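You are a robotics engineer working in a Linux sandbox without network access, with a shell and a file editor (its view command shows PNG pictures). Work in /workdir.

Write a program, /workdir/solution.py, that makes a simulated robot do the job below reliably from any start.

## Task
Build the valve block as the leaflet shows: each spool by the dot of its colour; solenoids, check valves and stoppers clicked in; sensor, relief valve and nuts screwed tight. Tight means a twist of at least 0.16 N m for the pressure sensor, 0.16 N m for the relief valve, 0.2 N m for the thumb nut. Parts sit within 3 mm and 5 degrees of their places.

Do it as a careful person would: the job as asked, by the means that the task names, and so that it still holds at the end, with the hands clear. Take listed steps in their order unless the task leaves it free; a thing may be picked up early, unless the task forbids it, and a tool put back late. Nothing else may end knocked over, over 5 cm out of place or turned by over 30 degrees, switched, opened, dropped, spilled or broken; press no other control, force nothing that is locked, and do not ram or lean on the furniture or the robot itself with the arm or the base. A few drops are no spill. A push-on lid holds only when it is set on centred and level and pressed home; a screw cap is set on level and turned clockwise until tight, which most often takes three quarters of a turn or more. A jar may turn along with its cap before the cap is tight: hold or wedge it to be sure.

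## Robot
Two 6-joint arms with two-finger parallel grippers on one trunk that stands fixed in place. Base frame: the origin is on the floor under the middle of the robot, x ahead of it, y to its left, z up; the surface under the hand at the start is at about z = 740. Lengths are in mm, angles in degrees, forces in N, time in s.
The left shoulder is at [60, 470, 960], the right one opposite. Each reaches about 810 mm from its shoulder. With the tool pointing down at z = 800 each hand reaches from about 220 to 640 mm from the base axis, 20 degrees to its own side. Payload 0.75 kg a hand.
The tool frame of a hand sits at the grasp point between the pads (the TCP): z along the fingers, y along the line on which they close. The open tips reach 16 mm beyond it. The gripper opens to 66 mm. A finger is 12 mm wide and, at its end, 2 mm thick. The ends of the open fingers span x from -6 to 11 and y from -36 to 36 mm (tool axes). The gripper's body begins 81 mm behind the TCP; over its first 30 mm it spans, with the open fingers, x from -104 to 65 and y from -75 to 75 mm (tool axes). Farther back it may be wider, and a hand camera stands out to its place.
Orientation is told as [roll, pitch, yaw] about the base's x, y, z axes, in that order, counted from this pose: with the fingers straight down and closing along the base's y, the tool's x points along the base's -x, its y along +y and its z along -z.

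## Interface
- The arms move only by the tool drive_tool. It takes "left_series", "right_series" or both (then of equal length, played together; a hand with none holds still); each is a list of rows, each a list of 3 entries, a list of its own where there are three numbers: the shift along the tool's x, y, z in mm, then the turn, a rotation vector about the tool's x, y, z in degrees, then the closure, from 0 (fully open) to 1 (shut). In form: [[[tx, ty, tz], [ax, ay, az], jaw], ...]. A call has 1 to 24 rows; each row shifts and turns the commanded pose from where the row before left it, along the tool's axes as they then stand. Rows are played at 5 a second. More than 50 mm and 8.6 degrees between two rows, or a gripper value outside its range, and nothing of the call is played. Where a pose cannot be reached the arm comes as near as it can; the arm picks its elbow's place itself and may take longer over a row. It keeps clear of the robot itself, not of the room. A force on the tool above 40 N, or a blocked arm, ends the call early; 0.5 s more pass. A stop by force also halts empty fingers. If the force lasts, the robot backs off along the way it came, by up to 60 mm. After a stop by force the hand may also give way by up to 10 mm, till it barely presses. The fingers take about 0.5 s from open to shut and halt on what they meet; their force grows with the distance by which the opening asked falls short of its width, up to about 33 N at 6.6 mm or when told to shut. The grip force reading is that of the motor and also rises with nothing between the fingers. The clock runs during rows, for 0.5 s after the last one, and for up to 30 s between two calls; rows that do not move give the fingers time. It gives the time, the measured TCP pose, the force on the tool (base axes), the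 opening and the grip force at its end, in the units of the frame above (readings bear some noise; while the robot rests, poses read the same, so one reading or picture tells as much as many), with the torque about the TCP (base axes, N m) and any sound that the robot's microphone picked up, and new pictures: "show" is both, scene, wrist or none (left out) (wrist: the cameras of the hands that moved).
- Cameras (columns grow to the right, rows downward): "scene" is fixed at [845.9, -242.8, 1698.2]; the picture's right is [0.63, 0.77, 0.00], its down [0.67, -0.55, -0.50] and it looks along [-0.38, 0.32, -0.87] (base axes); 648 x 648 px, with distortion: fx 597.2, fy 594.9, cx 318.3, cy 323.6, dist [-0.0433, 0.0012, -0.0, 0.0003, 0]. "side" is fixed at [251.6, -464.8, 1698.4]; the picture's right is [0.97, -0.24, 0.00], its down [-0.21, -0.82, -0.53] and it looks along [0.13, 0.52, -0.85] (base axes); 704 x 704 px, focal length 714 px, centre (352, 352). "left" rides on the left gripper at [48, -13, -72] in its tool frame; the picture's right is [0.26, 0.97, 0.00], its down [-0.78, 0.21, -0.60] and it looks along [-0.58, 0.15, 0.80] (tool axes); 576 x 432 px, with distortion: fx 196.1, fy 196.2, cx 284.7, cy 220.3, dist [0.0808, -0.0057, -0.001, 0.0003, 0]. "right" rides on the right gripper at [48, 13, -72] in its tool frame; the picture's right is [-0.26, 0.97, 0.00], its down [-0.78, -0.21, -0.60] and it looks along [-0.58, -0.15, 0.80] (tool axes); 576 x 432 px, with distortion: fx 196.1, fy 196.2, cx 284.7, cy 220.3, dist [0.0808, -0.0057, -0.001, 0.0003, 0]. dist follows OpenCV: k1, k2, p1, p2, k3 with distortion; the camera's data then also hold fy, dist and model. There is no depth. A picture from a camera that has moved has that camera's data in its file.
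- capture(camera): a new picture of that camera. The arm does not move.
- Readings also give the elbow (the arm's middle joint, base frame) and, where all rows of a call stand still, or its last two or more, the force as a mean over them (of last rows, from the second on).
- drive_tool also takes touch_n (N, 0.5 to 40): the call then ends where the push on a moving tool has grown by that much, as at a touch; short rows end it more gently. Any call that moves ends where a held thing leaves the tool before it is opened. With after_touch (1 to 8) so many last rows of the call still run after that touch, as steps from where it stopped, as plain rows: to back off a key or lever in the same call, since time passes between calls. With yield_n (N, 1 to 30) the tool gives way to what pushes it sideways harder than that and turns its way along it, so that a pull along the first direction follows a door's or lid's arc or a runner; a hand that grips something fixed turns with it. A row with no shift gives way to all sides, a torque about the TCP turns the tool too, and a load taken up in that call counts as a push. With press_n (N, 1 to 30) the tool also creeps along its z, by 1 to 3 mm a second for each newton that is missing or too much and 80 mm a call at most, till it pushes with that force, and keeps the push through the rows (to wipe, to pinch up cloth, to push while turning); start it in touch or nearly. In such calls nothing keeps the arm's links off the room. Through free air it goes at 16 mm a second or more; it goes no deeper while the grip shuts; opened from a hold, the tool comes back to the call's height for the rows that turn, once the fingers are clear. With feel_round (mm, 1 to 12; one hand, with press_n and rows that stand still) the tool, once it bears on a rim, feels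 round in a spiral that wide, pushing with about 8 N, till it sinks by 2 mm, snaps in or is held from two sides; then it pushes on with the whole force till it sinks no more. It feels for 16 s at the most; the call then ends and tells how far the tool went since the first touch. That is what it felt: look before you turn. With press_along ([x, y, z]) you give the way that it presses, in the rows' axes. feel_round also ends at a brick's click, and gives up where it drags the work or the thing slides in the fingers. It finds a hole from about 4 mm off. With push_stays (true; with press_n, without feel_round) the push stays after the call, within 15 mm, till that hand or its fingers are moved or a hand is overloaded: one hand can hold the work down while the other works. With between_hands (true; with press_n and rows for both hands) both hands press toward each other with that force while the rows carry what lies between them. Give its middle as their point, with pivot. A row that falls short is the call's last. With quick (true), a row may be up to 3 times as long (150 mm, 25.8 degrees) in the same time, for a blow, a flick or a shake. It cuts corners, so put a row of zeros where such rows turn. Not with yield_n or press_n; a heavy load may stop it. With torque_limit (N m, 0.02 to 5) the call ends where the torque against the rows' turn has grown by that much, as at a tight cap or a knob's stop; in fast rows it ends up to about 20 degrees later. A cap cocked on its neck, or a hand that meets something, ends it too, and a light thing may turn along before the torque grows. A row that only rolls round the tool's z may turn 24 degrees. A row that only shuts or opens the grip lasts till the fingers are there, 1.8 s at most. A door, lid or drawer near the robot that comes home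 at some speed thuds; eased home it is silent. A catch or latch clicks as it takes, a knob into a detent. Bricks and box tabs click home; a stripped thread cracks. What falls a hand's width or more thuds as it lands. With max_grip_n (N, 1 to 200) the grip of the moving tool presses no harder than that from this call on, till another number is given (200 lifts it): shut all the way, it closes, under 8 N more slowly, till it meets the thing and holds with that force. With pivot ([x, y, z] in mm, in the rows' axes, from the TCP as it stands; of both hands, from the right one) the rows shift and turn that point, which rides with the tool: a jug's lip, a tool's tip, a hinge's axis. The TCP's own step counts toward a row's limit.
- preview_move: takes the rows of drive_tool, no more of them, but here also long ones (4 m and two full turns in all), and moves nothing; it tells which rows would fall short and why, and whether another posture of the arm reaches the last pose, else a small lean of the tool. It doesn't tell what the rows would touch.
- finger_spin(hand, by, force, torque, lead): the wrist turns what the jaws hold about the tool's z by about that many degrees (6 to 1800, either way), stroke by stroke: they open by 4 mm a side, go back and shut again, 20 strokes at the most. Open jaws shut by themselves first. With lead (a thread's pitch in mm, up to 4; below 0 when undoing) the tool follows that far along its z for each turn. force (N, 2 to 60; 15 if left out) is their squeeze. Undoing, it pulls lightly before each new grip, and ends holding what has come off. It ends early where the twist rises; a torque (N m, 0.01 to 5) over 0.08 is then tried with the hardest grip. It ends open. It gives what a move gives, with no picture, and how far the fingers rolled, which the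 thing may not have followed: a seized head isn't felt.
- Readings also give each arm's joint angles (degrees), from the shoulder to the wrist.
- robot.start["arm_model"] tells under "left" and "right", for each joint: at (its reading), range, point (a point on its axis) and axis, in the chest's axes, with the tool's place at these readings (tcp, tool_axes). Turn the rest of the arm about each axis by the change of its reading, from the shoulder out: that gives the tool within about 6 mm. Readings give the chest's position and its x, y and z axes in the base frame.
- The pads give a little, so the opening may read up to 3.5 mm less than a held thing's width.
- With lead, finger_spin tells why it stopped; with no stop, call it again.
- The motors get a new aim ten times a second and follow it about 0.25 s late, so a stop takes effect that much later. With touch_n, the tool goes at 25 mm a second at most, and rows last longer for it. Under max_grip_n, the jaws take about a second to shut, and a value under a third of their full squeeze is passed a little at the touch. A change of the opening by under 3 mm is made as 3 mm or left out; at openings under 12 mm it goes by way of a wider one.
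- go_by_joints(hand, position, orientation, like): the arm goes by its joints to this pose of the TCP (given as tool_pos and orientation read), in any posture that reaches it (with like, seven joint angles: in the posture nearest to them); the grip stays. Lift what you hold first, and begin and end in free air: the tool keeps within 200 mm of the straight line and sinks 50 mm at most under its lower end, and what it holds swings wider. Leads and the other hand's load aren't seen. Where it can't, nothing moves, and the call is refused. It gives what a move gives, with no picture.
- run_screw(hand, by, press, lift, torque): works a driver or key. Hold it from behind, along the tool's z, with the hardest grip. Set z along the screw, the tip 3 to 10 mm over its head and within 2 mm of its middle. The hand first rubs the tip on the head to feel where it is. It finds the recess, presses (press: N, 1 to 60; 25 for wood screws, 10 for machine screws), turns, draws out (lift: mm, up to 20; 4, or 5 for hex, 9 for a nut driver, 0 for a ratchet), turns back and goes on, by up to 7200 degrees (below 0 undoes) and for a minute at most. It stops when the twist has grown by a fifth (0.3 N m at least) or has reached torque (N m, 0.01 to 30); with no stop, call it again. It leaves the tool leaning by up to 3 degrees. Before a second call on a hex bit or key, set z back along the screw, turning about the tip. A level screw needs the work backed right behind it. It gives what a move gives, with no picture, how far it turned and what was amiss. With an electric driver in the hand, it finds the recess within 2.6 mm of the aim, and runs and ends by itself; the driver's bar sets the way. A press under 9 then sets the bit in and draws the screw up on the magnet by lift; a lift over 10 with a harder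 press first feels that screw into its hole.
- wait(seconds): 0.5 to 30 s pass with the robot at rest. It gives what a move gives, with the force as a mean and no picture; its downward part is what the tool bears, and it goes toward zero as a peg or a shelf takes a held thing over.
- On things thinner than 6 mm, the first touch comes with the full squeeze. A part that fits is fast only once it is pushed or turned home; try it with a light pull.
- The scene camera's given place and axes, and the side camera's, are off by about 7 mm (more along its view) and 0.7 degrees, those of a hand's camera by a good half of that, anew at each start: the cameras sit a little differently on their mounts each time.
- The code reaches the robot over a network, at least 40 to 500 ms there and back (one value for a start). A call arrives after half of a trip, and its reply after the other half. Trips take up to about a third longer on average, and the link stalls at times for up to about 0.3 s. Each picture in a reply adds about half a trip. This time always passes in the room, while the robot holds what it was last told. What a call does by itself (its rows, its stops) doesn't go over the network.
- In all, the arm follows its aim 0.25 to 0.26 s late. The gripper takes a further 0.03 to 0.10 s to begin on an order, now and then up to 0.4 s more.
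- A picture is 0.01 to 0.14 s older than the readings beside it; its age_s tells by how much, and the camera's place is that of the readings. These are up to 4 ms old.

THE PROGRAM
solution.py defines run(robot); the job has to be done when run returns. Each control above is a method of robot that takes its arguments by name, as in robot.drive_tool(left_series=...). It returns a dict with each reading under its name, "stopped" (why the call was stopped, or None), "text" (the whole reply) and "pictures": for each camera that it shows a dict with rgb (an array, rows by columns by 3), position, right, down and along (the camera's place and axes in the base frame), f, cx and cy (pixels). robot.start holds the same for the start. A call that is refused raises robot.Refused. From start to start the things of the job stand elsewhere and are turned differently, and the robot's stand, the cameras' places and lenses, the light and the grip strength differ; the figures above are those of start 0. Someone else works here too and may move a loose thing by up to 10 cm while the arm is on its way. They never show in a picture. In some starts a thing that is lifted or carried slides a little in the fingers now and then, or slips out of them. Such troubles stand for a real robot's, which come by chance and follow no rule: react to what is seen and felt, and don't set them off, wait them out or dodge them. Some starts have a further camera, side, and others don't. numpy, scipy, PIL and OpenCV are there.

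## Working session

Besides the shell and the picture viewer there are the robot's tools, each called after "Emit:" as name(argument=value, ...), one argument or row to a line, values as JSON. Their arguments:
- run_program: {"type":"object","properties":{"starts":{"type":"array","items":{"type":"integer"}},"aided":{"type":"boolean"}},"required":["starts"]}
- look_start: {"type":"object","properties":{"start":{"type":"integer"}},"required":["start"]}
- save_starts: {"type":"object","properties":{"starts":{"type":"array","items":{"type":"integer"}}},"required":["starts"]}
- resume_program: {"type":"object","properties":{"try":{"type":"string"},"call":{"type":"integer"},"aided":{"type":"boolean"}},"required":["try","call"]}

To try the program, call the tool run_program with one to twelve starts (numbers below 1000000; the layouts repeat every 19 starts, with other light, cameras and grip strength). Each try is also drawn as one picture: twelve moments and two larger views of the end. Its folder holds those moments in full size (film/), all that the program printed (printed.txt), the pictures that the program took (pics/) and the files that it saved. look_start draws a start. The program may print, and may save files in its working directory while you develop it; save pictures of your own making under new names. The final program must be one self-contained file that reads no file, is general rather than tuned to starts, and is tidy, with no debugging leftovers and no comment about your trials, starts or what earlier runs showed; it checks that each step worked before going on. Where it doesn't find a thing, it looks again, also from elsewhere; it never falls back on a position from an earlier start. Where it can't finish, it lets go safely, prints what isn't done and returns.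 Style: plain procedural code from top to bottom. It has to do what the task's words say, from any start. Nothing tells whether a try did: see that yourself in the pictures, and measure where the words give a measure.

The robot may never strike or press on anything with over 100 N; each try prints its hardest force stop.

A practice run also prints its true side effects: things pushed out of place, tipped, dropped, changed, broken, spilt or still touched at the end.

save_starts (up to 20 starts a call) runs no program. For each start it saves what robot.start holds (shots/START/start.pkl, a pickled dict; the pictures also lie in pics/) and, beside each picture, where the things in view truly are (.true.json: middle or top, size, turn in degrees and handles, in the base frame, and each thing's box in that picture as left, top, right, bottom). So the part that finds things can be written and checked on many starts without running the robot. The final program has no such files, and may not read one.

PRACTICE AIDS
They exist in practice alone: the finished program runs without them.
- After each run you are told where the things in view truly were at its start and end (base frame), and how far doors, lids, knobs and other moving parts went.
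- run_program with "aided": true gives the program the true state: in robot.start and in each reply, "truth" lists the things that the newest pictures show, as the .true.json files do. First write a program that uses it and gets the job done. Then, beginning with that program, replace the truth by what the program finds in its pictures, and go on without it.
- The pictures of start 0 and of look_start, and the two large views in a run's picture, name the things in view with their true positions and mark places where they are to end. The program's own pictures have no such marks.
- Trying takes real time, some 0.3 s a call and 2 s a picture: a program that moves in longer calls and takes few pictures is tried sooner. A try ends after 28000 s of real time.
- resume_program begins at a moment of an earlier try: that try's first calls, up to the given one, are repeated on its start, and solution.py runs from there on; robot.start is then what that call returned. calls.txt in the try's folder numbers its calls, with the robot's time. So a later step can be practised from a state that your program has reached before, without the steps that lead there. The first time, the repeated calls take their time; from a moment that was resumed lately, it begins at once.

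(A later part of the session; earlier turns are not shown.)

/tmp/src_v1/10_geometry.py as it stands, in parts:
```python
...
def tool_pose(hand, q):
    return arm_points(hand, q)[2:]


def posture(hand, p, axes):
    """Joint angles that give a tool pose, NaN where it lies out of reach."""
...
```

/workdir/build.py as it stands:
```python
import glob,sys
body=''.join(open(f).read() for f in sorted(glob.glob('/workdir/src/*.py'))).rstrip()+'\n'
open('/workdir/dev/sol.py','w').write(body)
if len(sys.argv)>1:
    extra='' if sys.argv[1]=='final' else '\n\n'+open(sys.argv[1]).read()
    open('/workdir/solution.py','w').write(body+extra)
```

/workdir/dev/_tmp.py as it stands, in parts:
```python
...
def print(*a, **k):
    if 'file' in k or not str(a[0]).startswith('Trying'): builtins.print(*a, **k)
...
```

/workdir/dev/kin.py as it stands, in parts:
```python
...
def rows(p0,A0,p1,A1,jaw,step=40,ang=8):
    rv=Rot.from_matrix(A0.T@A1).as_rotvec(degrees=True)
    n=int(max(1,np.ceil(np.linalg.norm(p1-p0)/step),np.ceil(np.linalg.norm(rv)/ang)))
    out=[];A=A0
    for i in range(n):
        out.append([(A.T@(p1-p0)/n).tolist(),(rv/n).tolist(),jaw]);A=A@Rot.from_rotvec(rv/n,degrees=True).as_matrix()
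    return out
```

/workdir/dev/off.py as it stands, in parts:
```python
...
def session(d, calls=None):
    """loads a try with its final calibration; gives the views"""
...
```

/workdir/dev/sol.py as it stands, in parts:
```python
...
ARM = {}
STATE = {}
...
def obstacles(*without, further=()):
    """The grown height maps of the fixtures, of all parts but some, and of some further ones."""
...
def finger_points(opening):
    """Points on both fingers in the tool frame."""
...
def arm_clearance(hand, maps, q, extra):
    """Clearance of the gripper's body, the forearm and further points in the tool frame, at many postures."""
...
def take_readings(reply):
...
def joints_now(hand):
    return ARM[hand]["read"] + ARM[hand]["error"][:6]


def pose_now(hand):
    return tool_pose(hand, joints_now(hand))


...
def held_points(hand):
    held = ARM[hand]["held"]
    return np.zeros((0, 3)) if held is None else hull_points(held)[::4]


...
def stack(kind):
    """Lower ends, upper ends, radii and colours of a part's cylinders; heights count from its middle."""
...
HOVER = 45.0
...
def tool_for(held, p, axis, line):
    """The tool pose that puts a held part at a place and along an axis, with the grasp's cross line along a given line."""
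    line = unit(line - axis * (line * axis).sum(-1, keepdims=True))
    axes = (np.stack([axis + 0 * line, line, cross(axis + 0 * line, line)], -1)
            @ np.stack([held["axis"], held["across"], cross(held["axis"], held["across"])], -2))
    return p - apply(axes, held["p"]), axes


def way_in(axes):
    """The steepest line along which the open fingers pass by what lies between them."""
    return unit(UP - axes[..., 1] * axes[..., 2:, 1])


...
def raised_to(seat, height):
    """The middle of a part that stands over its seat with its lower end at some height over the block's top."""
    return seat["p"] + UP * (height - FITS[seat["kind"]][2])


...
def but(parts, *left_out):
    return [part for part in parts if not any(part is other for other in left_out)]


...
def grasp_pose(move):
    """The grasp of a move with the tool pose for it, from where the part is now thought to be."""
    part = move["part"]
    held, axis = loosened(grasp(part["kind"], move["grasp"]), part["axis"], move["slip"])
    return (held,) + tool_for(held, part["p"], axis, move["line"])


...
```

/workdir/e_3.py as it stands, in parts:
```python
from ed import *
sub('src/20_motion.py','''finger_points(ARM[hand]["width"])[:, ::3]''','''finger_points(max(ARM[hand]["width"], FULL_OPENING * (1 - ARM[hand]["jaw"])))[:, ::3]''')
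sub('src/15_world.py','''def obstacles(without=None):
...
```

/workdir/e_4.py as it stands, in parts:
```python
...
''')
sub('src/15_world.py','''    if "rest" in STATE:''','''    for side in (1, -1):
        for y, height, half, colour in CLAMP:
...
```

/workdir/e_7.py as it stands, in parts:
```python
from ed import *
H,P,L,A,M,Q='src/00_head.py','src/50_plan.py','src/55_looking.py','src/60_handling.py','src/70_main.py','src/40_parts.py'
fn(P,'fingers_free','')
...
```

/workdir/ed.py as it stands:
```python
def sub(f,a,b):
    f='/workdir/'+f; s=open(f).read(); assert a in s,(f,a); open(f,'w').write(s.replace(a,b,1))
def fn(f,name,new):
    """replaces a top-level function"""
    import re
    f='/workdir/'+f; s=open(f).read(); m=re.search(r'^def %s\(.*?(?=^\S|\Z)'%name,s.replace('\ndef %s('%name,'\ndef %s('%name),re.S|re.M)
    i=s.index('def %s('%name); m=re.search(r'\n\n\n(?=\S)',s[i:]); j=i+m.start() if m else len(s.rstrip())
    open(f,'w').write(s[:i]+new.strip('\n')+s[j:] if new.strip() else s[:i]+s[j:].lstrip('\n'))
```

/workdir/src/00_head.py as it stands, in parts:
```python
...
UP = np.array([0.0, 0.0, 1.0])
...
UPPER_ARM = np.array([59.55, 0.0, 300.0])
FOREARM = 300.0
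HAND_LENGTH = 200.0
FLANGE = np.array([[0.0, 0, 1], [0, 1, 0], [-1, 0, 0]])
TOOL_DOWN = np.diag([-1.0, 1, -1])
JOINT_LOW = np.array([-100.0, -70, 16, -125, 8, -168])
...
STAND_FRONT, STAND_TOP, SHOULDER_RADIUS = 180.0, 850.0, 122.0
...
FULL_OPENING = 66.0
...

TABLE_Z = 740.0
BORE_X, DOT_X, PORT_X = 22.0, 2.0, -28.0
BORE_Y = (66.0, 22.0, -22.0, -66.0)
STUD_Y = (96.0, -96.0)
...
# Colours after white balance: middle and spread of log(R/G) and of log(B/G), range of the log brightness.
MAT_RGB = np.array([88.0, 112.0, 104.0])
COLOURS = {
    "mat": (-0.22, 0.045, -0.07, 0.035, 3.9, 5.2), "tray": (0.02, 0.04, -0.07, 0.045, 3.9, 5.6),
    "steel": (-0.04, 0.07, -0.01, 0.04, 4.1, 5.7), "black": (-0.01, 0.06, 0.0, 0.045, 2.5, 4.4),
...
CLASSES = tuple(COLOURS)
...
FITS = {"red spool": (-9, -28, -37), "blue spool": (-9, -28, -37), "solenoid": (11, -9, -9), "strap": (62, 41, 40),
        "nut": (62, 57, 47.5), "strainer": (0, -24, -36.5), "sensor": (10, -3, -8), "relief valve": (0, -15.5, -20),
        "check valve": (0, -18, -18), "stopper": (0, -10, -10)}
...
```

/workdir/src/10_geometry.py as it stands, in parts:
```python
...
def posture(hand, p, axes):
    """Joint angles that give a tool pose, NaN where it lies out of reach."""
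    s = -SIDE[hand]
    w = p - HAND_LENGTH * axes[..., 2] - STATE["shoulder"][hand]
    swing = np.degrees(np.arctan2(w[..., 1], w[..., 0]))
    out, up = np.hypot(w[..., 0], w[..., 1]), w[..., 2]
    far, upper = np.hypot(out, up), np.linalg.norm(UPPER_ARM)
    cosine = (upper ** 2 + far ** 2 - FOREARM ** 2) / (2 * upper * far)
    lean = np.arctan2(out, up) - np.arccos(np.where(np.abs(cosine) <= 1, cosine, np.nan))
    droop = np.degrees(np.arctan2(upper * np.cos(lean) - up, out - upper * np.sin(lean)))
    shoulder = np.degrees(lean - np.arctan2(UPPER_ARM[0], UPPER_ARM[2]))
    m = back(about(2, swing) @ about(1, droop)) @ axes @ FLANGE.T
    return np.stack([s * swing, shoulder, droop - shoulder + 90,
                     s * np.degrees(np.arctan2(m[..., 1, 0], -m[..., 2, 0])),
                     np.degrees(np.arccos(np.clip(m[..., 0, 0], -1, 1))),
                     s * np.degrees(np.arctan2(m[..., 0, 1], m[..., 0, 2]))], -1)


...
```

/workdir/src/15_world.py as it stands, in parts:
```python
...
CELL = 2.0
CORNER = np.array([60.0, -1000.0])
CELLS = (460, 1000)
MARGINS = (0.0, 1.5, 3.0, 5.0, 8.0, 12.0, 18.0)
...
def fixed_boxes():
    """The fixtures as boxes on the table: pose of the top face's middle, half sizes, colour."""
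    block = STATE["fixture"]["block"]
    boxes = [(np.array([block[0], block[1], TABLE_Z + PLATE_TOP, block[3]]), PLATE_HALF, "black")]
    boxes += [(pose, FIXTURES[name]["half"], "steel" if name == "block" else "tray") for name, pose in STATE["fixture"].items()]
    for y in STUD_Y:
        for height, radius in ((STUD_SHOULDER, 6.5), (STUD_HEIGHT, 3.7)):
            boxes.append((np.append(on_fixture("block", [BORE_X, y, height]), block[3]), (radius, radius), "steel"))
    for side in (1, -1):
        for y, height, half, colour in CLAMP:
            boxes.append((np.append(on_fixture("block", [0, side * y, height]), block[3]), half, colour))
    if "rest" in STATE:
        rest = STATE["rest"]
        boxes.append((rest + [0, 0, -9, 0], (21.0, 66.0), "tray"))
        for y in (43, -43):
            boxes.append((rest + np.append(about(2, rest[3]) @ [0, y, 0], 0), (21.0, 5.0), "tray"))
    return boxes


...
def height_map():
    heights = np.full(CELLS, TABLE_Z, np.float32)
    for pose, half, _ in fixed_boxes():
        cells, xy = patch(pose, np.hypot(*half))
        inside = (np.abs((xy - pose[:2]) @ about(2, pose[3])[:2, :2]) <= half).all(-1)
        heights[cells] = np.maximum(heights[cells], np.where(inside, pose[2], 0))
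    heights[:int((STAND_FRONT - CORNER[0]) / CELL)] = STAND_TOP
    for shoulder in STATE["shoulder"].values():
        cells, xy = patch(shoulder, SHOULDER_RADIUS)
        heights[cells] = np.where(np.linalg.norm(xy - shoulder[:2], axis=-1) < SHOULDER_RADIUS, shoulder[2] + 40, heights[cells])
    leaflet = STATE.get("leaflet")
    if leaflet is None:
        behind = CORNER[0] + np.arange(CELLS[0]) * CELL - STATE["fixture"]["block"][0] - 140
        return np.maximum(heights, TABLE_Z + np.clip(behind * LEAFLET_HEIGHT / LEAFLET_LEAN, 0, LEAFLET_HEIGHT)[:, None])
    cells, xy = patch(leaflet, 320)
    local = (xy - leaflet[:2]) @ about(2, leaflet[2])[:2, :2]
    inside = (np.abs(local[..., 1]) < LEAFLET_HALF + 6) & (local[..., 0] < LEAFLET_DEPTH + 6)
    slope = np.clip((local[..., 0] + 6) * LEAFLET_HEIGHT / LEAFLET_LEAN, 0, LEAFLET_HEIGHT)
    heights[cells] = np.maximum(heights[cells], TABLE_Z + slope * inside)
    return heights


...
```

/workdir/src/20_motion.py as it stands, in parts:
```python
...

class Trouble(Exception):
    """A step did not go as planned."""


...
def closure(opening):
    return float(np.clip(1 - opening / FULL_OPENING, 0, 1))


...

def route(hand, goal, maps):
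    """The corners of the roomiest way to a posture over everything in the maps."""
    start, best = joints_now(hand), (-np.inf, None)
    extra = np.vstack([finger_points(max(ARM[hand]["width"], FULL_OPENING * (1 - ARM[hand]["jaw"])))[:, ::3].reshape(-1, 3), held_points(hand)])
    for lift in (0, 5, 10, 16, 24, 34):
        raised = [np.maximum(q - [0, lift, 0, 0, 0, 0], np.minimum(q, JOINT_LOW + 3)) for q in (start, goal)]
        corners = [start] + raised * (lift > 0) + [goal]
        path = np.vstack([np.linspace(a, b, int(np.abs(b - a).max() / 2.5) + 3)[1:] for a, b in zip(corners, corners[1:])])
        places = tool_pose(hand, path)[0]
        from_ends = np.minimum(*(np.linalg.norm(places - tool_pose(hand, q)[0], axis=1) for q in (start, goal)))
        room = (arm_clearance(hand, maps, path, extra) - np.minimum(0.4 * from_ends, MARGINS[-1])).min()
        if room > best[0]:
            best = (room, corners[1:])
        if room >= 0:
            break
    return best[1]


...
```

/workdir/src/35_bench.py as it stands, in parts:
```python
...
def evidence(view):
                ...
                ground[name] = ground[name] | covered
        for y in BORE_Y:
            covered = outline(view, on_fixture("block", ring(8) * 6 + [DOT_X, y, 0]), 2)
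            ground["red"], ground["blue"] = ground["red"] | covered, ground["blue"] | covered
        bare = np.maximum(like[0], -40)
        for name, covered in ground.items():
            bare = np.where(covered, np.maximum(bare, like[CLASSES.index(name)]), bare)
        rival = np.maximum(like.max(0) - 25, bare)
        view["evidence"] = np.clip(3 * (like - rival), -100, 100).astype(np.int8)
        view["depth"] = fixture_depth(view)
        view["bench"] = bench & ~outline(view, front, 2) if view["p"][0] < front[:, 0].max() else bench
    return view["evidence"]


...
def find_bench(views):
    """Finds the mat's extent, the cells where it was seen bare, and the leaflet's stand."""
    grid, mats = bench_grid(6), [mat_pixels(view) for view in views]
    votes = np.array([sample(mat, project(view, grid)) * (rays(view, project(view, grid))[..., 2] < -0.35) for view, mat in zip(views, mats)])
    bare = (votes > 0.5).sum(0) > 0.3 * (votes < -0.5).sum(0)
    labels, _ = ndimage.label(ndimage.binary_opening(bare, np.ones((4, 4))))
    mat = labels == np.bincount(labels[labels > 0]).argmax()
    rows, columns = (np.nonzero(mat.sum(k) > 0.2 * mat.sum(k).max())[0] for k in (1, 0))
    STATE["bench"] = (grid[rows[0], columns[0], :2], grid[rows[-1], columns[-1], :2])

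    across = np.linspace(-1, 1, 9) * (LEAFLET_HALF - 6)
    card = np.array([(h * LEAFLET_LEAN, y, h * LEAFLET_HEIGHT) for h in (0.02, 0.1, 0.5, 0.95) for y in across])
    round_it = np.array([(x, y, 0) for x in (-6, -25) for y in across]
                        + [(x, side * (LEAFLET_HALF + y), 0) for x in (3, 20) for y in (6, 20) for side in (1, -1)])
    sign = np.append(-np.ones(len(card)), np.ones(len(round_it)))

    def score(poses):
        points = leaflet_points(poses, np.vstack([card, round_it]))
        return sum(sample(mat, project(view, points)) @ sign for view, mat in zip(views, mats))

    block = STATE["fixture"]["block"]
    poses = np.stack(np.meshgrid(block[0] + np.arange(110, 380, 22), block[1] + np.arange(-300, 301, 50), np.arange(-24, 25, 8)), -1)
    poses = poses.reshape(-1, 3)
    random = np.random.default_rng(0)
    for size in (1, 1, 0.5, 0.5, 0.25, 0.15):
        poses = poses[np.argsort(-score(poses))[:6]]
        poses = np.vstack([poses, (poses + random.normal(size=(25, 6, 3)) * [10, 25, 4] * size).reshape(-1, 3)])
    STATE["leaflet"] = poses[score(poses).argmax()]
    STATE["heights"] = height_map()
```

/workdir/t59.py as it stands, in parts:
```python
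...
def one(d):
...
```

View /workdir/runs/023_start14/film.png

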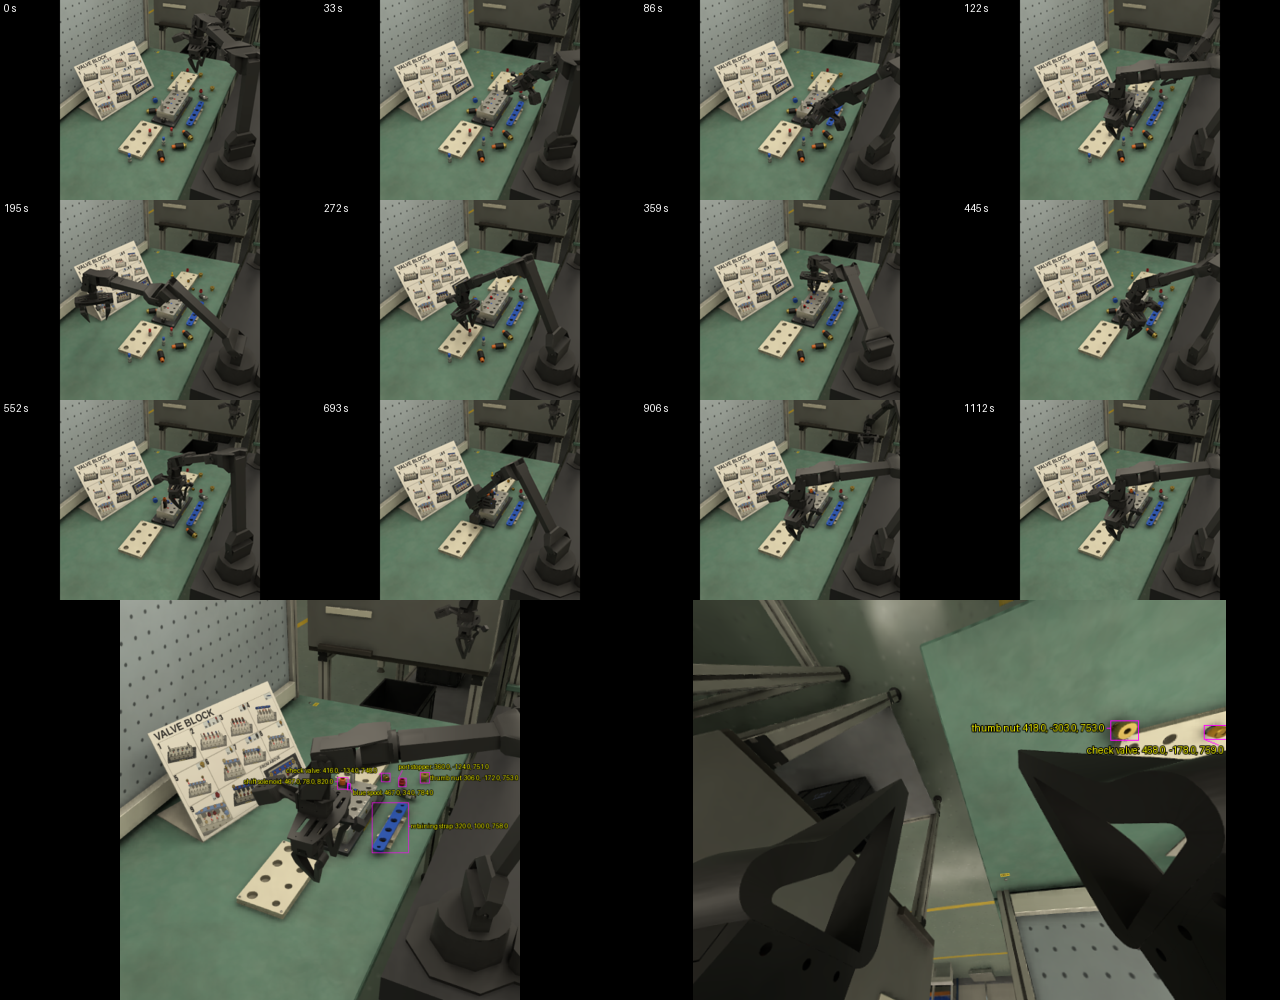

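```bash
cd /workdir && cat > t63.py <<'EOF'
import sys; sys.path.insert(0,'dev')
from off import *
V,L=session('runs/023_start0',[])
E={e['n']:e for e in L}
take_readings(E[250]['rep']); nt=E[250]['note']; STATE['loose']=nt['loose']; STATE['fitted']=nt['fitted']; ARM['left']['held']=nt['held']
print([(p['kind'],p['p'].round()) for p in nt['fitted']])
q0=joints_now('left'); print(q0, pose_now('left'))
take_readings(E[251]['rep']); q1=joints_now('left'); print(q1,pose_now('left')[0]); print(E[251]['rep']['text'][:600])
maps=obstacles(); extra=np.vstack([finger_points(27)[:, ::3].reshape(-1, 3), held_points('left')])
print(arm_clearance('left',maps,np.linspace(q0,q1,8),extra))
print(E[251]['args'] if 'args' in E[251] else E[251].keys())
EOF
python3 t63.py 2>&1 | cut -c1-900; grep -E "^\[(25[3-9]|26[0-9])\|" runs/023_start0/log.txt | cut -c1-150 | head -20; grep -c pop runs/02[123]*/log.txt | grep -v ':0'
```

```text
Traceback (most recent call last):
  File "/workdir/t63.py", line 5, in <module>
    take_readings(E[250]['rep']); nt=E[250]['note']; STATE['loose']=nt['loose']; STATE['fitted']=nt['fitted']; ARM['left']['held']=nt['held']
                                                                    ~~^^^^^^^^^
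KeyError: 'loose'
[253|730]   . l 6 105.5,18.8,19.1 m 0.2,0.5,-2.9 F 5,-2,-3 T-0.04 w26.9     e -0.2,0.5,-0.7 t106 y-124
[253|730]   TROUBLE the arm was stopped on its way: stopped in row 5 (left hand): the force on the tool passed its limit at 54 N (the readings are fro
[253|730]  put_down left <solenoid 279,472,754 t90 y-90> -1.0,0.0,0.0
[254|735]   . l 16 -168.1,368.3,5.5 m 0.9,-0.5,-1.2 F 0,-0,-1 T0.03 w26.9    PIC e 0.2,0.7,-1.0 t90 y-1
[255|736]   . l 4 -169.8,368.6,-32.0 m -0.8,-0.2,-0.7 F -1,-2,0 T-0.01 w26.9     e 0.0,0.4,-0.5 t91 y-2
[256|738]   . l 4 -168.8,368.7,-38.7 m 0.2,-0.1,2.6 F -4,4,16 T-0.01 w26.9     e 0.0,0.3,0.1 t90 y-1
[257|739]   . l 1 -168.8,368.4,-38.5 m 0.0,-0.3,0.2 F -1,1,4 T-0.02 w26.9     e -0.0,0.6,-0.0 t90 y0
[258|740]   . l 2 -168.7,368.4,-38.5 m 0.1,-0.3,0.2 F -1,-1,0 T0.03 w35.8     e -0.1,0.6,-0.0 t90 y1
[259|742]   . l 6 -169.2,368.4,5.3 m -0.4,-0.0,-1.1 F -1,0,-2 T0.02 w35.8     
[259|742]  best_move [<solenoid 279,472,754 t90 y-90 sh0.60>] [<solenoid 471,35,820 t0 y0>]
[259|742]   = best_move <left solenoid 279,472,754 b-45 cost 0/9 -> seat 471,35,820> 
[259|742]  look_before <left solenoid 279,472,754 b-45 cost 0/9 -> seat 471,35,820>
[260|743]   . l 0 -169.1,368.3,6.4 m -0.3,-0.1,-0.0 F 0,-1,1 T-0.04 w35.8     
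[261|746]   . l 12 -100.6,395.9,-11.5 m -0.5,0.1,0.1 F -2,-0,1 T0.06 w65.8    PIC 
[262|751]   . l 18 -167.2,356.5,5.0 m 1.8,-0.4,-0.4 F 0,0,1 T-0.03 w65.8    PIC 
[262|751]   review [2] <solenoid 279,472,754 t90 y-90 sh0.60>
[262|751]    measure <solenoid 280,472,754 t90 y-91 sh0.52 sn1.24> 2 e -0.5,-0.5,-0.3 t90 y1
[262|751]   = look_before True 
[262|751]  take_up <left solenoid 280,472,754 b-45 cost 0/9 -> seat 471,35,820>
[263|754]   . l 6 -169.0,357.9,-22.2 m -0.4,0.4,0.2 F -1,1,1 T0.02 w44.8     
runs/022_start3/log.txt:4
runs/023_start0/log.txt:2
runs/023_start18/log.txt:1
runs/023_start7/log.txt:1
```

```bash
cd /workdir && cat dev/rec.py; grep pop runs/022_start3/log.txt runs/023_start0/log.txt runs/023_start18/log.txt runs/023_start7/log.txt | cut -c1-170;  cat > t63.py <<'EOF'
import sys; sys.path.insert(0,'dev')
from off import *
V,L=session('runs/023_start0',[])
E={e['n']:e for e in L}
take_readings(E[250]['rep']); nt=E[251]['note']
print(nt.keys())
for n in range(250,230,-1):
    if 'loose' in E[n]['note']: nt=E[n]['note']; break
STATE['loose']=nt['loose'][:]; STATE['fitted']=nt['fitted']
print([(p['kind'],p['p'].round()) for p in nt['fitted']])
q0=joints_now('left'); print(q0, pose_now('left'))
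take_readings(E[251]['rep']); q1=joints_now('left'); print(q1,pose_now('left')[0]); print(E[251]['rep']['text'][:600])
maps=obstacles(); extra=np.vstack([finger_points(27)[:, ::3].reshape(-1, 3)])
print(arm_clearance('left',maps,np.linspace(q0,q1,8),extra))
print(E[251].keys())
EOF
python3 t63.py 2>&1 | cut -c1-900
```

```text
"""Development recorder: keeps each call and reply (pictures as png) in the try's folder."""
import pickle, os, time, cv2, numpy as np
class Rec:
    def __init__(s,robot):
        s.r=robot; s.Refused=robot.Refused; s.start=robot.start; s.n=0; s.note={}
        os.makedirs('my',exist_ok=True); s.f=open('log.pkl','wb'); s.put('start',{},robot.start,0)
    def put(s,name,kw,rep,dt):
        d=dict(rep); pics={}
        for c,p in (rep.get('pictures') or {}).items():
            fn=f'my/{s.n:04d}_{c}.png'; cv2.imwrite(fn,np.ascontiguousarray(p['rgb'][:,:,::-1]),[cv2.IMWRITE_PNG_COMPRESSION,1])
            pics[c]={k:v for k,v in p.items() if k!='rgb'}; pics[c]['file']=fn
        d['pictures']=pics
        pickle.dump(dict(n=s.n,name=name,kw=kw,rep=d,dt=dt,note=s.note),s.f); s.f.flush(); s.note={}
    def __getattr__(s,name):
        def call(**kw):
            t=time.time(); rep=getattr(s.r,name)(**kw); s.n+=1; s.put(name,kw,rep,time.time()-t); return rep
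        return call
def load(d):
    out=[]
    with open(d+'/log.pkl','rb') as f:
        while True:
            try: out.append(pickle.load(f))
            except EOFError: break
    for e in out:
        for p in e['rep']['pictures'].values(): p['file']=d+'/'+p['file']
    return out
def rgb(p): return cv2.imread(p['file'])[:,:,::-1].copy()
runs/022_start3/log.txt:[242|776]     . l 0 32.5,-29.6,90.7 m 4.1,-3.2,-2.8 F 2,-1,0 T-0.02 w26.9   pop  e 4.1,-2.7,4.2 t23 y-98
runs/022_start3/log.txt:[332|1014]   . l 7 13.9,-38.4,62.3 m -10.9,-22.9,7.5 F 0,-6,13 T0.04 w26.7   pop  e -1.7,-3.1,6.4 t71 y37
runs/022_start3/log.txt:[342|1041]     . l 3 1.8,-43.0,40.5 m 1.4,-2.2,-1.3 F -3,3,2 T-0.01 w26.7 stopped in row 3 (left hand): it sank and bears again, or is held from t
runs/022_start3/log.txt:[408|1217]     . l 2 27.4,-26.9,57.0 m -0.3,-0.1,0.2 F 1,-0,-1 T0.02 w25.1   pop  e -5.0,6.1,-23.2 t0 y-163
runs/023_start0/log.txt:[251|727]   . l 24 114.1,17.2,-6.7 m 282.9,-147.9,-11.8 F -0,1,-1 T-0.06 w26.9 stopped in row 5 (left hand): the force on the tool passed its limi
runs/023_start0/log.txt:[273|773]    . l 3 23.1,-63.3,36.2 m 0.5,-0.6,1.3 F -3,4,23 T0.00 w26.9   pop, snap  e -0.7,0.9,0.3 t0 y78
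runs/023_start18/log.txt:[224|681]    . l 3 22.2,-64.2,36.2 m -0.3,-0.4,2.6 F -3,3,24 T-0.04 w26.9   pop, snap  e 0.1,0.7,-1.2 t0 y-141
runs/023_start7/log.txt:[397|1186]   . l 7 16.6,93.8,71.2 m -2.1,-1.7,-1.6 F -4,5,0 T0.03 w33.1   pop  e 0.0,0.0,-0.5 t0 y-156
dict_keys(['put_down'])
[('red spool', array([470.,  79., 784.])), ('red spool', array([470., 167., 784.])), ('blue spool', array([470., 123., 784.])), ('blue spool', array([471.,  35., 784.])), ('solenoid', array([470.,  79., 820.])), ('solenoid', array([470., 123., 820.])), ('solenoid', array([470., 167., 820.]))]
[ 29.56  56.26  54.9   25.8   44.54 110.2 ] (array([594.96,  96.35, 799.56]), array([[ 0.03, -0.97,  0.23],
       [-0.87, -0.14, -0.48],
       [ 0.5 , -0.18, -0.85]]))
[ 33.27  50.72  64.57   7.85  43.79 107.36] [562.27 117.88 790.02]
time: 727.4
left_tool_pos: [556.5, 112.3, 787.8]
left_orientation: [-18.9, 9.9, 73.7]
left_wrist_force: [-0.4, 1.3, -0.6]
left_wrist_torque: [0.09, 0.14, -0.06]
left_width: 26.9
left_grip_force: 33.3
left_joint angles: [34.8, 50.7, 0.0, 64.9, 4.4, 43.4, 107.5]
left_elbow: [281.9, 316.0, 1104.0]
right_tool_pos: [292.6, -560.7, 1019.6]
right_orientation: [0.2, 1.0, 1.9]
right_wrist_force: [-0.1, -0.4, 0.0]
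right_wrist_torque: [-0.03, -0.01, -0.01]
right_width: 66.1
right_grip_force: 0.1
right_joint angles: [-21.1, -19.4, 0.0, 117.7, -0.2, 82.7, -23.0]
right_elbow: [20.0, -454.1, 1263.0]
left joi
[18.  18.  12.   8.   1.5  0.  -1.  -1. ]
dict_keys(['n', 'name', 'kw', 'rep', 'dt', 'note'])
```

```bash
cd /workdir && cp -r src bak/src_b && cat ed.py && cat > p1.py <<'EOF'
from ed import *
sub('10_geometry.py','''    out, up = np.hypot(w[..., 0], w[..., 1]), w[..., 2]
    far, upper = np.hypot(out, up), np.linalg.norm(UPPER_ARM)
''','''    far, upper = np.linalg.norm(w, axis=-1), np.linalg.norm(UPPER_ARM)
    drawn_in = np.where(far < FULL_STRETCH + 5, np.minimum(FULL_STRETCH / far, 1), 1)
    out, up, far = np.hypot(w[..., 0], w[..., 1]) * drawn_in, w[..., 2] * drawn_in, far * drawn_in
''')
sub('10_geometry.py','''"""Joint angles that give a tool pose, NaN where it lies out of reach."""''','''"""Joint angles that give a tool pose, NaN where it lies more than a little out of reach."""''')
sub('00_head.py','''HAND_LENGTH = 200.0
''','''FULL_STRETCH = 605.36  # from the shoulder to the wrist
HAND_LENGTH = 200.0
''')
sub('00_head.py','''TABLE_Z = 740.0
''','''TABLE_Z = 740.0
BENCH_LOW, BENCH_HIGH = np.array([-228.0, -700.0]), np.array([480.0, 700.0])  # the most that the bench reaches from the block
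''')
sub('35_bench.py','''    STATE["bench"] = (grid[rows[0], columns[0], :2], grid[rows[-1], columns[-1], :2])
''','''    block = STATE["fixture"]["block"]
    STATE["bench"] = (np.maximum(grid[rows[0], columns[0], :2], block[:2] + BENCH_LOW),
                      np.minimum(grid[rows[-1], columns[-1], :2], block[:2] + BENCH_HIGH))
''')
sub('35_bench.py','''    block = STATE["fixture"]["block"]
    poses = np.stack(''','''    poses = np.stack(''')
sub('35_bench.py','''        view["evidence"] = np.clip(3 * (like - rival), -100, 100).astype(np.int8)
''','''        view["evidence"] = np.clip(3 * (like - rival), -100, 100).astype(np.int8)
        black = view["evidence"][CLASSES.index("black")]
        black[(black < 0) & ((view["rgb"] * STATE["gain"][view["camera"]]).max(2) < MIRRORED_MAT)] = 0
''')
sub('00_head.py','''MAT_RGB = np.array([88.0, 112.0, 104.0])
''','''MAT_RGB = np.array([88.0, 112.0, 104.0])
MIRRORED_MAT = 72.0  # the brightness of the mat in a glossy black face
''')
sub('15_world.py','''    heights[:int((STAND_FRONT''','''    heights[:, np.abs(CORNER[1] + np.arange(CELLS[1]) * CELL - STATE["fixture"]["block"][1]) > BENCH_HIGH[1] + 30] = TABLE_Z + 200
    heights[:int((STAND_FRONT''')
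fn('20_motion.py','route','''def route(hand, goal, maps):
    """The corners of a way to a posture. The shoulder lifts the arm as far as it takes to pass over everything in the maps."""
    start = joints_now(hand)
    extra = np.vstack([finger_points(max(ARM[hand]["width"], FULL_OPENING * (1 - ARM[hand]["jaw"])))[:, ::3].reshape(-1, 3), held_points(hand)])
    line = np.linspace(start, goal, int(np.abs(goal - start).max() / 2.5) + 5)[:, None]
    q = np.maximum(line - np.outer(LIFTS, [0, 1, 0, 0, 0, 0]), np.minimum(line, JOINT_LOW + 3))
    places = tool_pose(hand, q)[0]
    from_ends = np.minimum(*(np.linalg.norm(places - end, axis=2) for end in places[[0, -1], 0]))
    room = arm_clearance(hand, maps, q.reshape(-1, 6), extra).reshape(len(q), -1)
    levels = np.where(room < 0, -99, np.minimum(room - np.minimum(0.5 * from_ends, MARGINS[-1]), 0)).argmax(1)
    levels, corners = ndimage.maximum_filter1d(levels, 3), [0]
    for k in range(len(q) - 1):
        if k == corners[-1]:
            slopes = (LIFTS[levels[k + 1:]] - LIFTS[levels[k]]) / np.arange(1, len(q) - k)
            corners.append(len(q) - 1 - slopes[::-1].argmax())
    return [q[k, levels[k]] for k in corners if levels[k]] + [goal]
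''')
sub('20_motion.py','''class Trouble(Exception):''','''LIFTS = np.array([0, 1.5, 3, 4.5, 6, 8, 10, 13, 16, 20, 25, 30, 36])


class Trouble(Exception):''')
EOF
python3 p1.py && python3 build.py && cat > t64.py <<'EOF'
import sys; sys.path.insert(0,'dev')
import t59
from t59 import *
def old_route(hand, goal, maps):
    start, best = joints_now(hand), (-np.inf, None)
    extra = np.vstack([finger_points(max(ARM[hand]["width"], FULL_OPENING * (1 - ARM[hand]["jaw"])))[:, ::3].reshape(-1, 3), held_points(hand)])
    for lift in (0, 5, 10, 16, 24, 34):
        raised = [np.maximum(q - [0, lift, 0, 0, 0, 0], np.minimum(q, JOINT_LOW + 3)) for q in (start, goal)]
        corners = [start] + raised * (lift > 0) + [goal]
        path = np.vstack([np.linspace(a, b, int(np.abs(b - a).max() / 2.5) + 3)[1:] for a, b in zip(corners, corners[1:])])
        places = tool_pose(hand, path)[0]
        from_ends = np.minimum(*(np.linalg.norm(places - tool_pose(hand, q)[0], axis=1) for q in (start, goal)))
        room = (arm_clearance(hand, maps, path, extra) - np.minimum(0.4 * from_ends, MARGINS[-1])).min()
        if room > best[0]: best = (room, corners[1:])
        if room >= 0: break
    return best[1]
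R=[]
def ev(hand,q0,q1,tag):
    ARM[hand]['read']=q0-ARM[hand]['error'][:6]; maps=obstacles(); row=[]
    extra = np.vstack([finger_points(ARM[hand]["width"]).reshape(-1, 3), held_points(hand)])
    for f in (old_route,route):
        t=time.time(); c=[q0]+list(f(hand,q1,maps)); t=time.time()-t
        path=np.vstack([np.linspace(a, b, int(np.abs(b - a).max() / 1) + 3)[1:] for a, b in zip(c, c[1:])]); P=tool_pose(hand,path)[0]
        cl=arm_clearance(hand,maps,path,extra); ends=arm_clearance(hand,maps,np.array([q0,q1]),extra); s=np.linalg.norm(np.diff(P,axis=0),axis=1)
        row+=[cl.min(),(P[1:,2]*s).sum()/s.sum(),P[:,2].max(),s.sum(),t]
    R.append(row)
    if row[5]<min(5,ends.min()): print('  low',tag,np.array(row),ends,tool_pose(hand,q0)[0],tool_pose(hand,q1)[0])
LAST={}
def carry(m):
    hand=m['hand']; held,p,axes=grasp_pose(m); q0=posture(hand,p+way_in(axes)*HOVER,axes)
    if hand in LAST: ARM[hand].update(width=held['opening'],jaw=closure(held['opening'])); ev(hand,LAST[hand],q0,'empty')
    STATE['loose']=but(STATE['loose'],m['part']); ARM[hand].update(held=held,width=held['width'],jaw=1.0); e=m['end']
    if m['to seat']: p,axes=tool_for(held,raised_to(e,0),e['axis'],m['end line']); p=p+UP*(max(FITS[e['kind']][0],0)+26)
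    else: p,axes=tool_for(held,e['p'],e['axis'],m['end line']); p=p+UP*HOVER
    LAST[hand]=posture(hand,p,axes); ev(hand,q0,LAST[hand],held['kind']); ARM[hand]['held']=None
    if m['to seat']: STATE['fitted'].append(dict(m['end'],seat=m['end'],done=True))
    else: STATE['loose'].append(dict(m['end'],sure=True,share=.6))
    if m['to seat']: P,A=tool_pose(hand,LAST[hand]); LAST[hand]=posture(hand,P+UP*8,A)
sol.carry_out=carry
def two(d):
    R.clear(); LAST.clear(); one(d); return list(R)
if __name__=='__main__':
    from multiprocessing import Pool
    D=[d for a in sys.argv[1:] for d in sorted(glob.glob('runs/'+a))]
    with Pool(2) as P: A=np.array(sum(P.map(two,D,1),[]))
    print(len(A),A.mean(0),(A[:,0]<0).sum(),(A[:,5]<0).sum(),(A[:,0]<5).sum(),(A[:,5]<5).sum())
EOF
time python3 t64.py '021_*' 2>&1 | cut -c1-220
```

```text
def sub(f,a,b):
    f='/workdir/'+f; s=open(f).read(); assert a in s,(f,a); open(f,'w').write(s.replace(a,b,1))
def fn(f,name,new):
    """replaces a top-level function"""
    import re
    f='/workdir/'+f; s=open(f).read(); m=re.search(r'^def %s\(.*?(?=^\S|\Z)'%name,s.replace('\ndef %s('%name,'\ndef %s('%name),re.S|re.M)
    i=s.index('def %s('%name); m=re.search(r'\n\n\n(?=\S)',s[i:]); j=i+m.start() if m else len(s.rstrip())
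    open(f,'w').write(s[:i]+new.strip('\n')+s[j:] if new.strip() else s[:i]+s[j:].lstrip('\n'))
python3.13: can't open file '/workdir/t64.py': [Errno 2] No such file or directoryTraceback (most recent call last):
  File "/workdir/p1.py", line 2, in <module>
    sub('10_geometry.py','''    out, up = np.hypot(w[..., 0], w[..., 1]), w[..., 2]
    ~~~^^^^^^^^^^^^^^^^^^^^^^^^^^^^^^^^^^^^^^^^^^^^^^^^^^^^^^^^^^^^^^^^^^^^^^^^^^^^
        far, upper = np.hypot(out, up), np.linalg.norm(UPPER_ARM)
        ^^^^^^^^^^^^^^^^^^^^^^^^^^^^^^^^^^^^^^^^^^^^^^^^^^^^^^^^^
    ...<2 lines>...
        out, up, far = np.hypot(w[..., 0], w[..., 1]) * drawn_in, w[..., 2] * drawn_in, far * drawn_in
        ^^^^^^^^^^^^^^^^^^^^^^^^^^^^^^^^^^^^^^^^^^^^^^^^^^^^^^^^^^^^^^^^^^^^^^^^^^^^^^^^^^^^^^^^^^^^^^
    ''')
    ^^^^
  File "/workdir/ed.py", line 2, in sub
    f='/workdir/'+f; s=open(f).read(); assert a in s,(f,a); open(f,'w').write(s.replace(a,b,1))
                       ~~~~^^^
FileNotFoundError: [Errno 2] No such file or directory: '/workdir/10_geometry.py'

real	0m0.035s
user	0m0.028s
sys	0m0.009s
```

```bash
cd /workdir && sed -i "s#f='/workdir/'+f;#f='/workdir/'+('' if '/' in f else 'src/')+f;#" ed.py && python3 p1.py && python3 build.py && cat > t64.py <<'EOF'
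import sys; sys.path.insert(0,'dev')
import t59
from t59 import *
def old_route(hand, goal, maps):
    start, best = joints_now(hand), (-np.inf, None)
    extra = np.vstack([finger_points(max(ARM[hand]["width"], FULL_OPENING * (1 - ARM[hand]["jaw"])))[:, ::3].reshape(-1, 3), held_points(hand)])
    for lift in (0, 5, 10, 16, 24, 34):
        raised = [np.maximum(q - [0, lift, 0, 0, 0, 0], np.minimum(q, JOINT_LOW + 3)) for q in (start, goal)]
        corners = [start] + raised * (lift > 0) + [goal]
        path = np.vstack([np.linspace(a, b, int(np.abs(b - a).max() / 2.5) + 3)[1:] for a, b in zip(corners, corners[1:])])
        places = tool_pose(hand, path)[0]
        from_ends = np.minimum(*(np.linalg.norm(places - tool_pose(hand, q)[0], axis=1) for q in (start, goal)))
        room = (arm_clearance(hand, maps, path, extra) - np.minimum(0.4 * from_ends, MARGINS[-1])).min()
        if room > best[0]: best = (room, corners[1:])
        if room >= 0: break
    return best[1]
R=[]
def ev(hand,q0,q1,tag):
    ARM[hand]['read']=q0-ARM[hand]['error'][:6]; maps=obstacles(); row=[]
    extra = np.vstack([finger_points(ARM[hand]["width"]).reshape(-1, 3), held_points(hand)])
    for f in (old_route,route):
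        t=time.time(); c=[q0]+list(f(hand,q1,maps)); t=time.time()-t
        path=np.vstack([np.linspace(a, b, int(np.abs(b - a).max() / 1) + 3)[1:] for a, b in zip(c, c[1:])]); P=tool_pose(hand,path)[0]
        cl=arm_clearance(hand,maps,path,extra); ends=arm_clearance(hand,maps,np.array([q0,q1]),extra); s=np.linalg.norm(np.diff(P,axis=0),axis=1)
        row+=[cl.min(),(P[1:,2]*s).sum()/s.sum(),P[:,2].max(),s.sum(),t]
    R.append(row)
    if row[5]<min(5,ends.min()): print('  low',tag,np.array(row),ends,tool_pose(hand,q0)[0],tool_pose(hand,q1)[0])
LAST={}
def carry(m):
    hand=m['hand']; held,p,axes=grasp_pose(m); q0=posture(hand,p+way_in(axes)*HOVER,axes)
    if hand in LAST: ARM[hand].update(width=held['opening'],jaw=closure(held['opening'])); ev(hand,LAST[hand],q0,'empty')
    STATE['loose']=but(STATE['loose'],m['part']); ARM[hand].update(held=held,width=held['width'],jaw=1.0); e=m['end']
    if m['to seat']: p,axes=tool_for(held,raised_to(e,0),e['axis'],m['end line']); p=p+UP*(max(FITS[e['kind']][0],0)+26)
    else: p,axes=tool_for(held,e['p'],e['axis'],m['end line']); p=p+UP*HOVER
    LAST[hand]=posture(hand,p,axes); ev(hand,q0,LAST[hand],held['kind']); ARM[hand]['held']=None
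    if m['to seat']: STATE['fitted'].append(dict(m['end'],seat=m['end'],done=True))
    else: STATE['loose'].append(dict(m['end'],sure=True,share=.6))
    if m['to seat']: P,A=tool_pose(hand,LAST[hand]); LAST[hand]=posture(hand,P+UP*8,A)
sol.carry_out=carry
def two(d):
    R.clear(); LAST.clear(); one(d); return list(R)
if __name__=='__main__':
    from multiprocessing import Pool
    D=[d for a in sys.argv[1:] for d in sorted(glob.glob('runs/'+a))]
    with Pool(2) as P: A=np.array(sum(P.map(two,D,1),[]))
    print(len(A),A.mean(0),(A[:,0]<0).sum(),(A[:,5]<0).sum(),(A[:,0]<5).sum(),(A[:,5]<5).sum())
EOF
time python3 t64.py '021_*' 2>&1 | cut -c1-220
```

```text
12 19s 18 18 //
0 21s 18 18 //
13 19s 18 18 //
  low empty [   8.    930.98 1006.48  271.86    0.01    3.    878.39  919.79  121.02    0.02] [18.  8.] [ 469.52 -193.59  920.08] [ 486.87 -223.82  825.3 ]
16 20s 18 18 //
2 20s 18 18 //
6 17s 18 18 //
248 [ 16.12 885.16 932.6  409.48   0.01  15.36 858.97 893.42 312.53   0.02] 0 0 0 1
real	1m0.341s
user	1m52.129s
sys	0m5.508s
```

```bash
cd /workdir && cat > p1.py <<'EOF'
from ed import *
sub('20_motion.py','''    room = arm_clearance(hand, maps, q.reshape(-1, 6), extra).reshape(len(q), -1)
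''','''    drooping = q + np.minimum(from_ends / 35, 1.8)[..., None] * [0, 1, 0, 0, 0, 0]
    room = arm_clearance(hand, maps, drooping.reshape(-1, 6), extra).reshape(len(q), -1)
''')
EOF
python3 p1.py && python3 build.py && time python3 t64.py '022_*' 2>&1 | cut -c1-220
```

```text
1 16s 18 18 //
10 27s 18 18 //
11 14s 18 18 //
14 15s 18 18 //
15 21s 18 18 //
3 21s 18 18 //
4 23s 18 18 //
5 22s 18 18 //
17 98s 17 18 insp | insp | insp | insp | // | insp | insp | insp | insp | insp | insp | insp | insp | insp | insp | insp | insp | insp | insp | insp
7 27s 18 18 PUSH solenoid [616. -10. 754.] by [ 0. 65.  0.] with right relief valve cost 18.2 | //
8 17s 18 18 //
9 19s 18 18 //
510 [ 16.04 881.9  928.96 407.41   0.01  15.81 865.11 902.59 328.66   0.02] 0 0 0 0
real	2m45.710s
user	5m14.201s
sys	0m4.426s
```

```bash
cd /workdir && for r in 023_start18 023_start11 022_start15 022_start7; do echo == $r; grep -A7 "take_up <[a-z]* stopper" runs/$r/log.txt | grep -E "take_up|put_|w1[0-9]\." | sed -E 's/ +/ /g' | cut -c1-140; grep -E "measure <stopper" runs/$r/log.txt | tail -12 | sed -E 's/ +/ /g' | cut -c1-120 | awk 'NR%3==0'; done 2>/dev/null | head -80
```

```text
== 023_start18
[607|1530] take_up <right stopper 265,-215,751 b-30 cost 0/2 -> seat 418,84,798>
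[611|1539] . r 3 -177.8,-317.1,-28.7 m 0.0,-0.4,-1.7 F -0,-0,1 T0.01 w19.2 
[612|1541] . r 6 -180.2,-319.5,13.1 m -2.4,-2.2,-3.2 F -1,0,-1 T0.04 w19.2 e 2.1,0.4,1.0 t2 y-156
[612|1541] put_in right <stopper 418,84,798 t0 y0> -0.9,0.5,0.0
[613|1546] . r 22 -29.3,-20.6,56.6 m -0.2,-0.5,2.4 F -3,-4,-1 T0.04 w19.6 PIC e 0.1,-1.5,0.6 t1 y91
[635|1596] take_up <right stopper 434,-332,751 b53 cost 0/10 -> seat 418,120,798>
[638|1603] . r 3 -13.2,-447.3,-37.7 m 0.6,-0.5,0.0 F -2,-0,1 T0.02 w13.6 
[639|1605] . r 6 -13.4,-447.8,6.5 m -0.2,-0.5,-0.8 F 2,0,-3 T0.00 w13.6 e 1.3,4.6,5.3 t107 y82
[639|1605] put_in right <stopper 418,120,798 t0 y0> 0.3,-1.0,-0.0
[640|1610] . r 24 -39.6,26.4,125.9 m -0.7,11.4,77.6 F -2,-6,0 T0.01 w13.6 e -3.8,1.3,-7.4 t13 y15
[641|1612] . r 3 -41.9,20.6,55.3 m -2.9,5.6,7.0 F 0,0,1 T-0.05 w13.6 PIC e -4.2,1.1,-7.1 t10 y15
[717|1764] take_up <right stopper 347,-255,751 b-142* cost 0/24 -> table 389,-429,750>
[721|1771] . r 3 -90.7,-350.5,-33.6 m 0.9,0.6,0.3 F -0,-1,-0 T0.02 w19.2 
[722|1772] . r 6 -91.0,-352.0,9.6 m -0.5,-1.2,-1.8 F 2,2,-1 T-0.04 w19.2 e 0.1,1.2,-0.4 t179 y-87
[722|1772] put_down right <stopper 389,-429,750 t90 y-90> 1.0,-0.0,-0.0
[723|1777] . r 20 -57.0,-518.1,9.4 m 0.0,0.6,-0.0 F 2,2,-1 T-0.04 w19.2 PIC e -0.7,2.1,-0.7 t90 y180
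[733|1796] take_up <right stopper 389,-427,750 b-60 cost 0/11 -> seat 418,120,798>
[737|1803] . r 3 -54.8,-543.7,-38.7 m 2.2,0.8,0.9 F 0,-1,1 T0.00 w14.0 
[738|1805] . r 6 -55.8,-543.2,5.2 m -0.7,0.5,-1.1 F -0,0,-1 T-0.01 w14.0 e -2.8,3.2,5.3 t93 y-165
[738|1805] put_in right <stopper 418,120,798 t0 y0> -0.4,0.9,0.0
[739|1811] . r 24 -36.5,19.7,58.0 m -1.5,4.7,5.4 F -1,-2,-0 T0.01 w14.0 e -4.6,-3.9,-4.4 t15 y-41
[819|1968] take_up <left stopper 278,8,750 b98 cost 0/17 -> table 277,201,750>
[822|1974] . l 3 -170.9,-89.1,-38.1 m 0.6,0.5,-0.4 F -1,1,1 T0.00 w18.5 
[823|1976] . l 6 -170.3,-87.6,6.6 m 0.5,1.4,-0.3 F 0,0,-2 T0.02 w18.5 e 0.2,-0.6,1.5 t107 y27
[823|1976] put_down left <stopper 277,201,750 t90 y-90> -1.0,0.0,0.0
[824|1980] . l 20 -169.0,95.9,9.1 m -0.0,-0.6,-0.1 F 1,-1,-1 T-0.07 w18.5 PIC e -0.4,-0.1,1.4 t88 y-178
[825|1982] . l 4 -169.6,96.9,-29.9 m -0.6,0.4,-1.1 F -1,-0,1 T0.02 w18.5 e -0.8,-0.2,1.3 t88 y-178
[833|2000] take_up <left stopper 276,201,750 b-53 cost 0/7 -> seat 418,120,798>
[837|2007] . l 3 -169.0,83.1,-41.8 m 0.9,0.4,-0.9 F -0,-0,2 T-0.03 w11.9 
[838|2009] . l 6 -169.4,82.6,2.4 m -0.4,-0.5,-0.9 F 0,-2,-2 T0.00 w11.9 e 0.0,1.1,8.8 t94 y148
[838|2009] put_in left <stopper 418,120,798 t0 y0> 0.0,1.0,0.0
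[839|2015] . l 23 -31.6,17.9,52.5 m 1.5,-0.0,-0.1 F 0,-0,0 T0.04 w11.5 PIC e -9.6,0.0,-2.9 t4 y-4
[909|2145] take_up <left stopper 330,210,751 b60 cost 0/11 -> seat 418,120,798>
[913|2153] . l 3 -112.6,120.0,-37.7 m 0.2,0.6,-0.1 F 0,1,4 T-0.04 w13.6 
[914|2155] . l 6 -111.7,121.1,6.3 m 0.7,1.1,-1.0 F 2,-0,-1 T0.00 w13.6 e -0.7,-1.4,-0.7 t107 y-72
[914|2155] put_in left <stopper 418,120,798 t0 y0> 0.1,-1.0,-0.0
[915|2160] . l 23 -38.7,15.0,48.8 m -0.5,-1.5,1.4 F -1,1,0 T0.02 w13.6 PIC e 0.4,-0.3,-2.5 t8 y-4
[635|1596] measure <stopper 434,-332,751 t102 y-99 sh0.62 sn1.08> 2 e -0.3,0.4,-1.0 t107 y48
[731|1793] measure <stopper 389,-427,751 t100 y-92 sh0.61 sn1.03> 2 e -0.9,-0.1,-1.1 t90 y180
[819|1968] measure <stopper 278,8,750 t109 y128 sh0.62 sn1.03> 2 e -0.5,-0.7,-0.1 t107 y26
[909|2145] measure <stopper 330,210,751 t98 y75 sh0.50 sn0.99> 2 e -1.0,-0.8,-0.8 t107 y-72
== 023_start11
[583|1498] take_up <right stopper 398,-124,751 b-30 cost 0/2 -> seat 417,78,798>
[586|1504] . r 3 -44.2,-220.0,-26.2 m 0.7,0.3,1.1 F -2,-2,2 T-0.02 w13.8 
[587|1506] . r 6 -44.0,-221.1,18.9 m 0.2,-1.0,0.1 F 1,0,-1 T0.03 w13.8 e -5.1,0.8,-0.7 t8 y-139
[587|1506] put_in right <stopper 417,78,798 t0 y0> -0.8,0.6,0.0
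[588|1512] . r 22 -29.1,-21.5,58.0 m 1.2,-1.1,1.8 F -3,-4,0 T0.05 w13.8 PIC e 2.8,5.1,-0.8 t8 y108
[657|1641] take_up <left stopper 267,98,751 b0 cost 0/1 -> seat 417,114,798>
[660|1647] . l 3 -178.5,0.7,-29.6 m -1.8,1.8,-2.3 F -0,2,2 T-0.01 w13.5 
[661|1649] . l 6 -178.8,1.3,14.7 m -0.3,0.6,-0.7 F 0,0,-2 T0.03 w13.5 e -0.2,-0.0,0.5 t0 y146
[661|1649] put_in left <stopper 417,114,798 t0 y0> 0.3,1.0,0.0
[662|1651] . l 7 -23.8,20.6,52.9 m 2.2,2.8,-1.3 F -2,2,0 T-0.05 w13.5 PIC e 0.8,0.2,0.3 t0 y-169
[676|1682] take_up <right stopper 623,-101,751 b-30 cost 0/7 -> seat 417,78,798>
[680|1689] . r 3 176.0,-200.1,-29.0 m 0.8,-1.2,-0.5 F 0,0,0 T0.03 w19.5 
[681|1691] . r 6 176.9,-198.7,15.8 m 1.3,0.9,-0.2 F 2,2,-1 T0.00 w19.5 e 0.0,0.6,-1.0 t0 y-15
[681|1691] put_in right <stopper 417,78,798 t0 y0> -0.8,0.6,0.0
[682|1695] . r 12 -34.2,-19.8,53.4 m -4.7,-0.4,-0.5 F -0,-1,1 T0.01 w19.5 PIC e -0.3,0.5,0.5 t0 y8
[486|1277] measure <stopper 398,-123,751 t0 y0 sh0.58 sn0.92> 2 e -0.5,-0.3,-0.5 t0 y-164
[674|1678] measure <stopper 622,-101,751 t0 y0 sh0.62 sn1.06> 2 e -0.4,0.2,-0.4 t0 y-15
== 022_start15
== 022_start7
```

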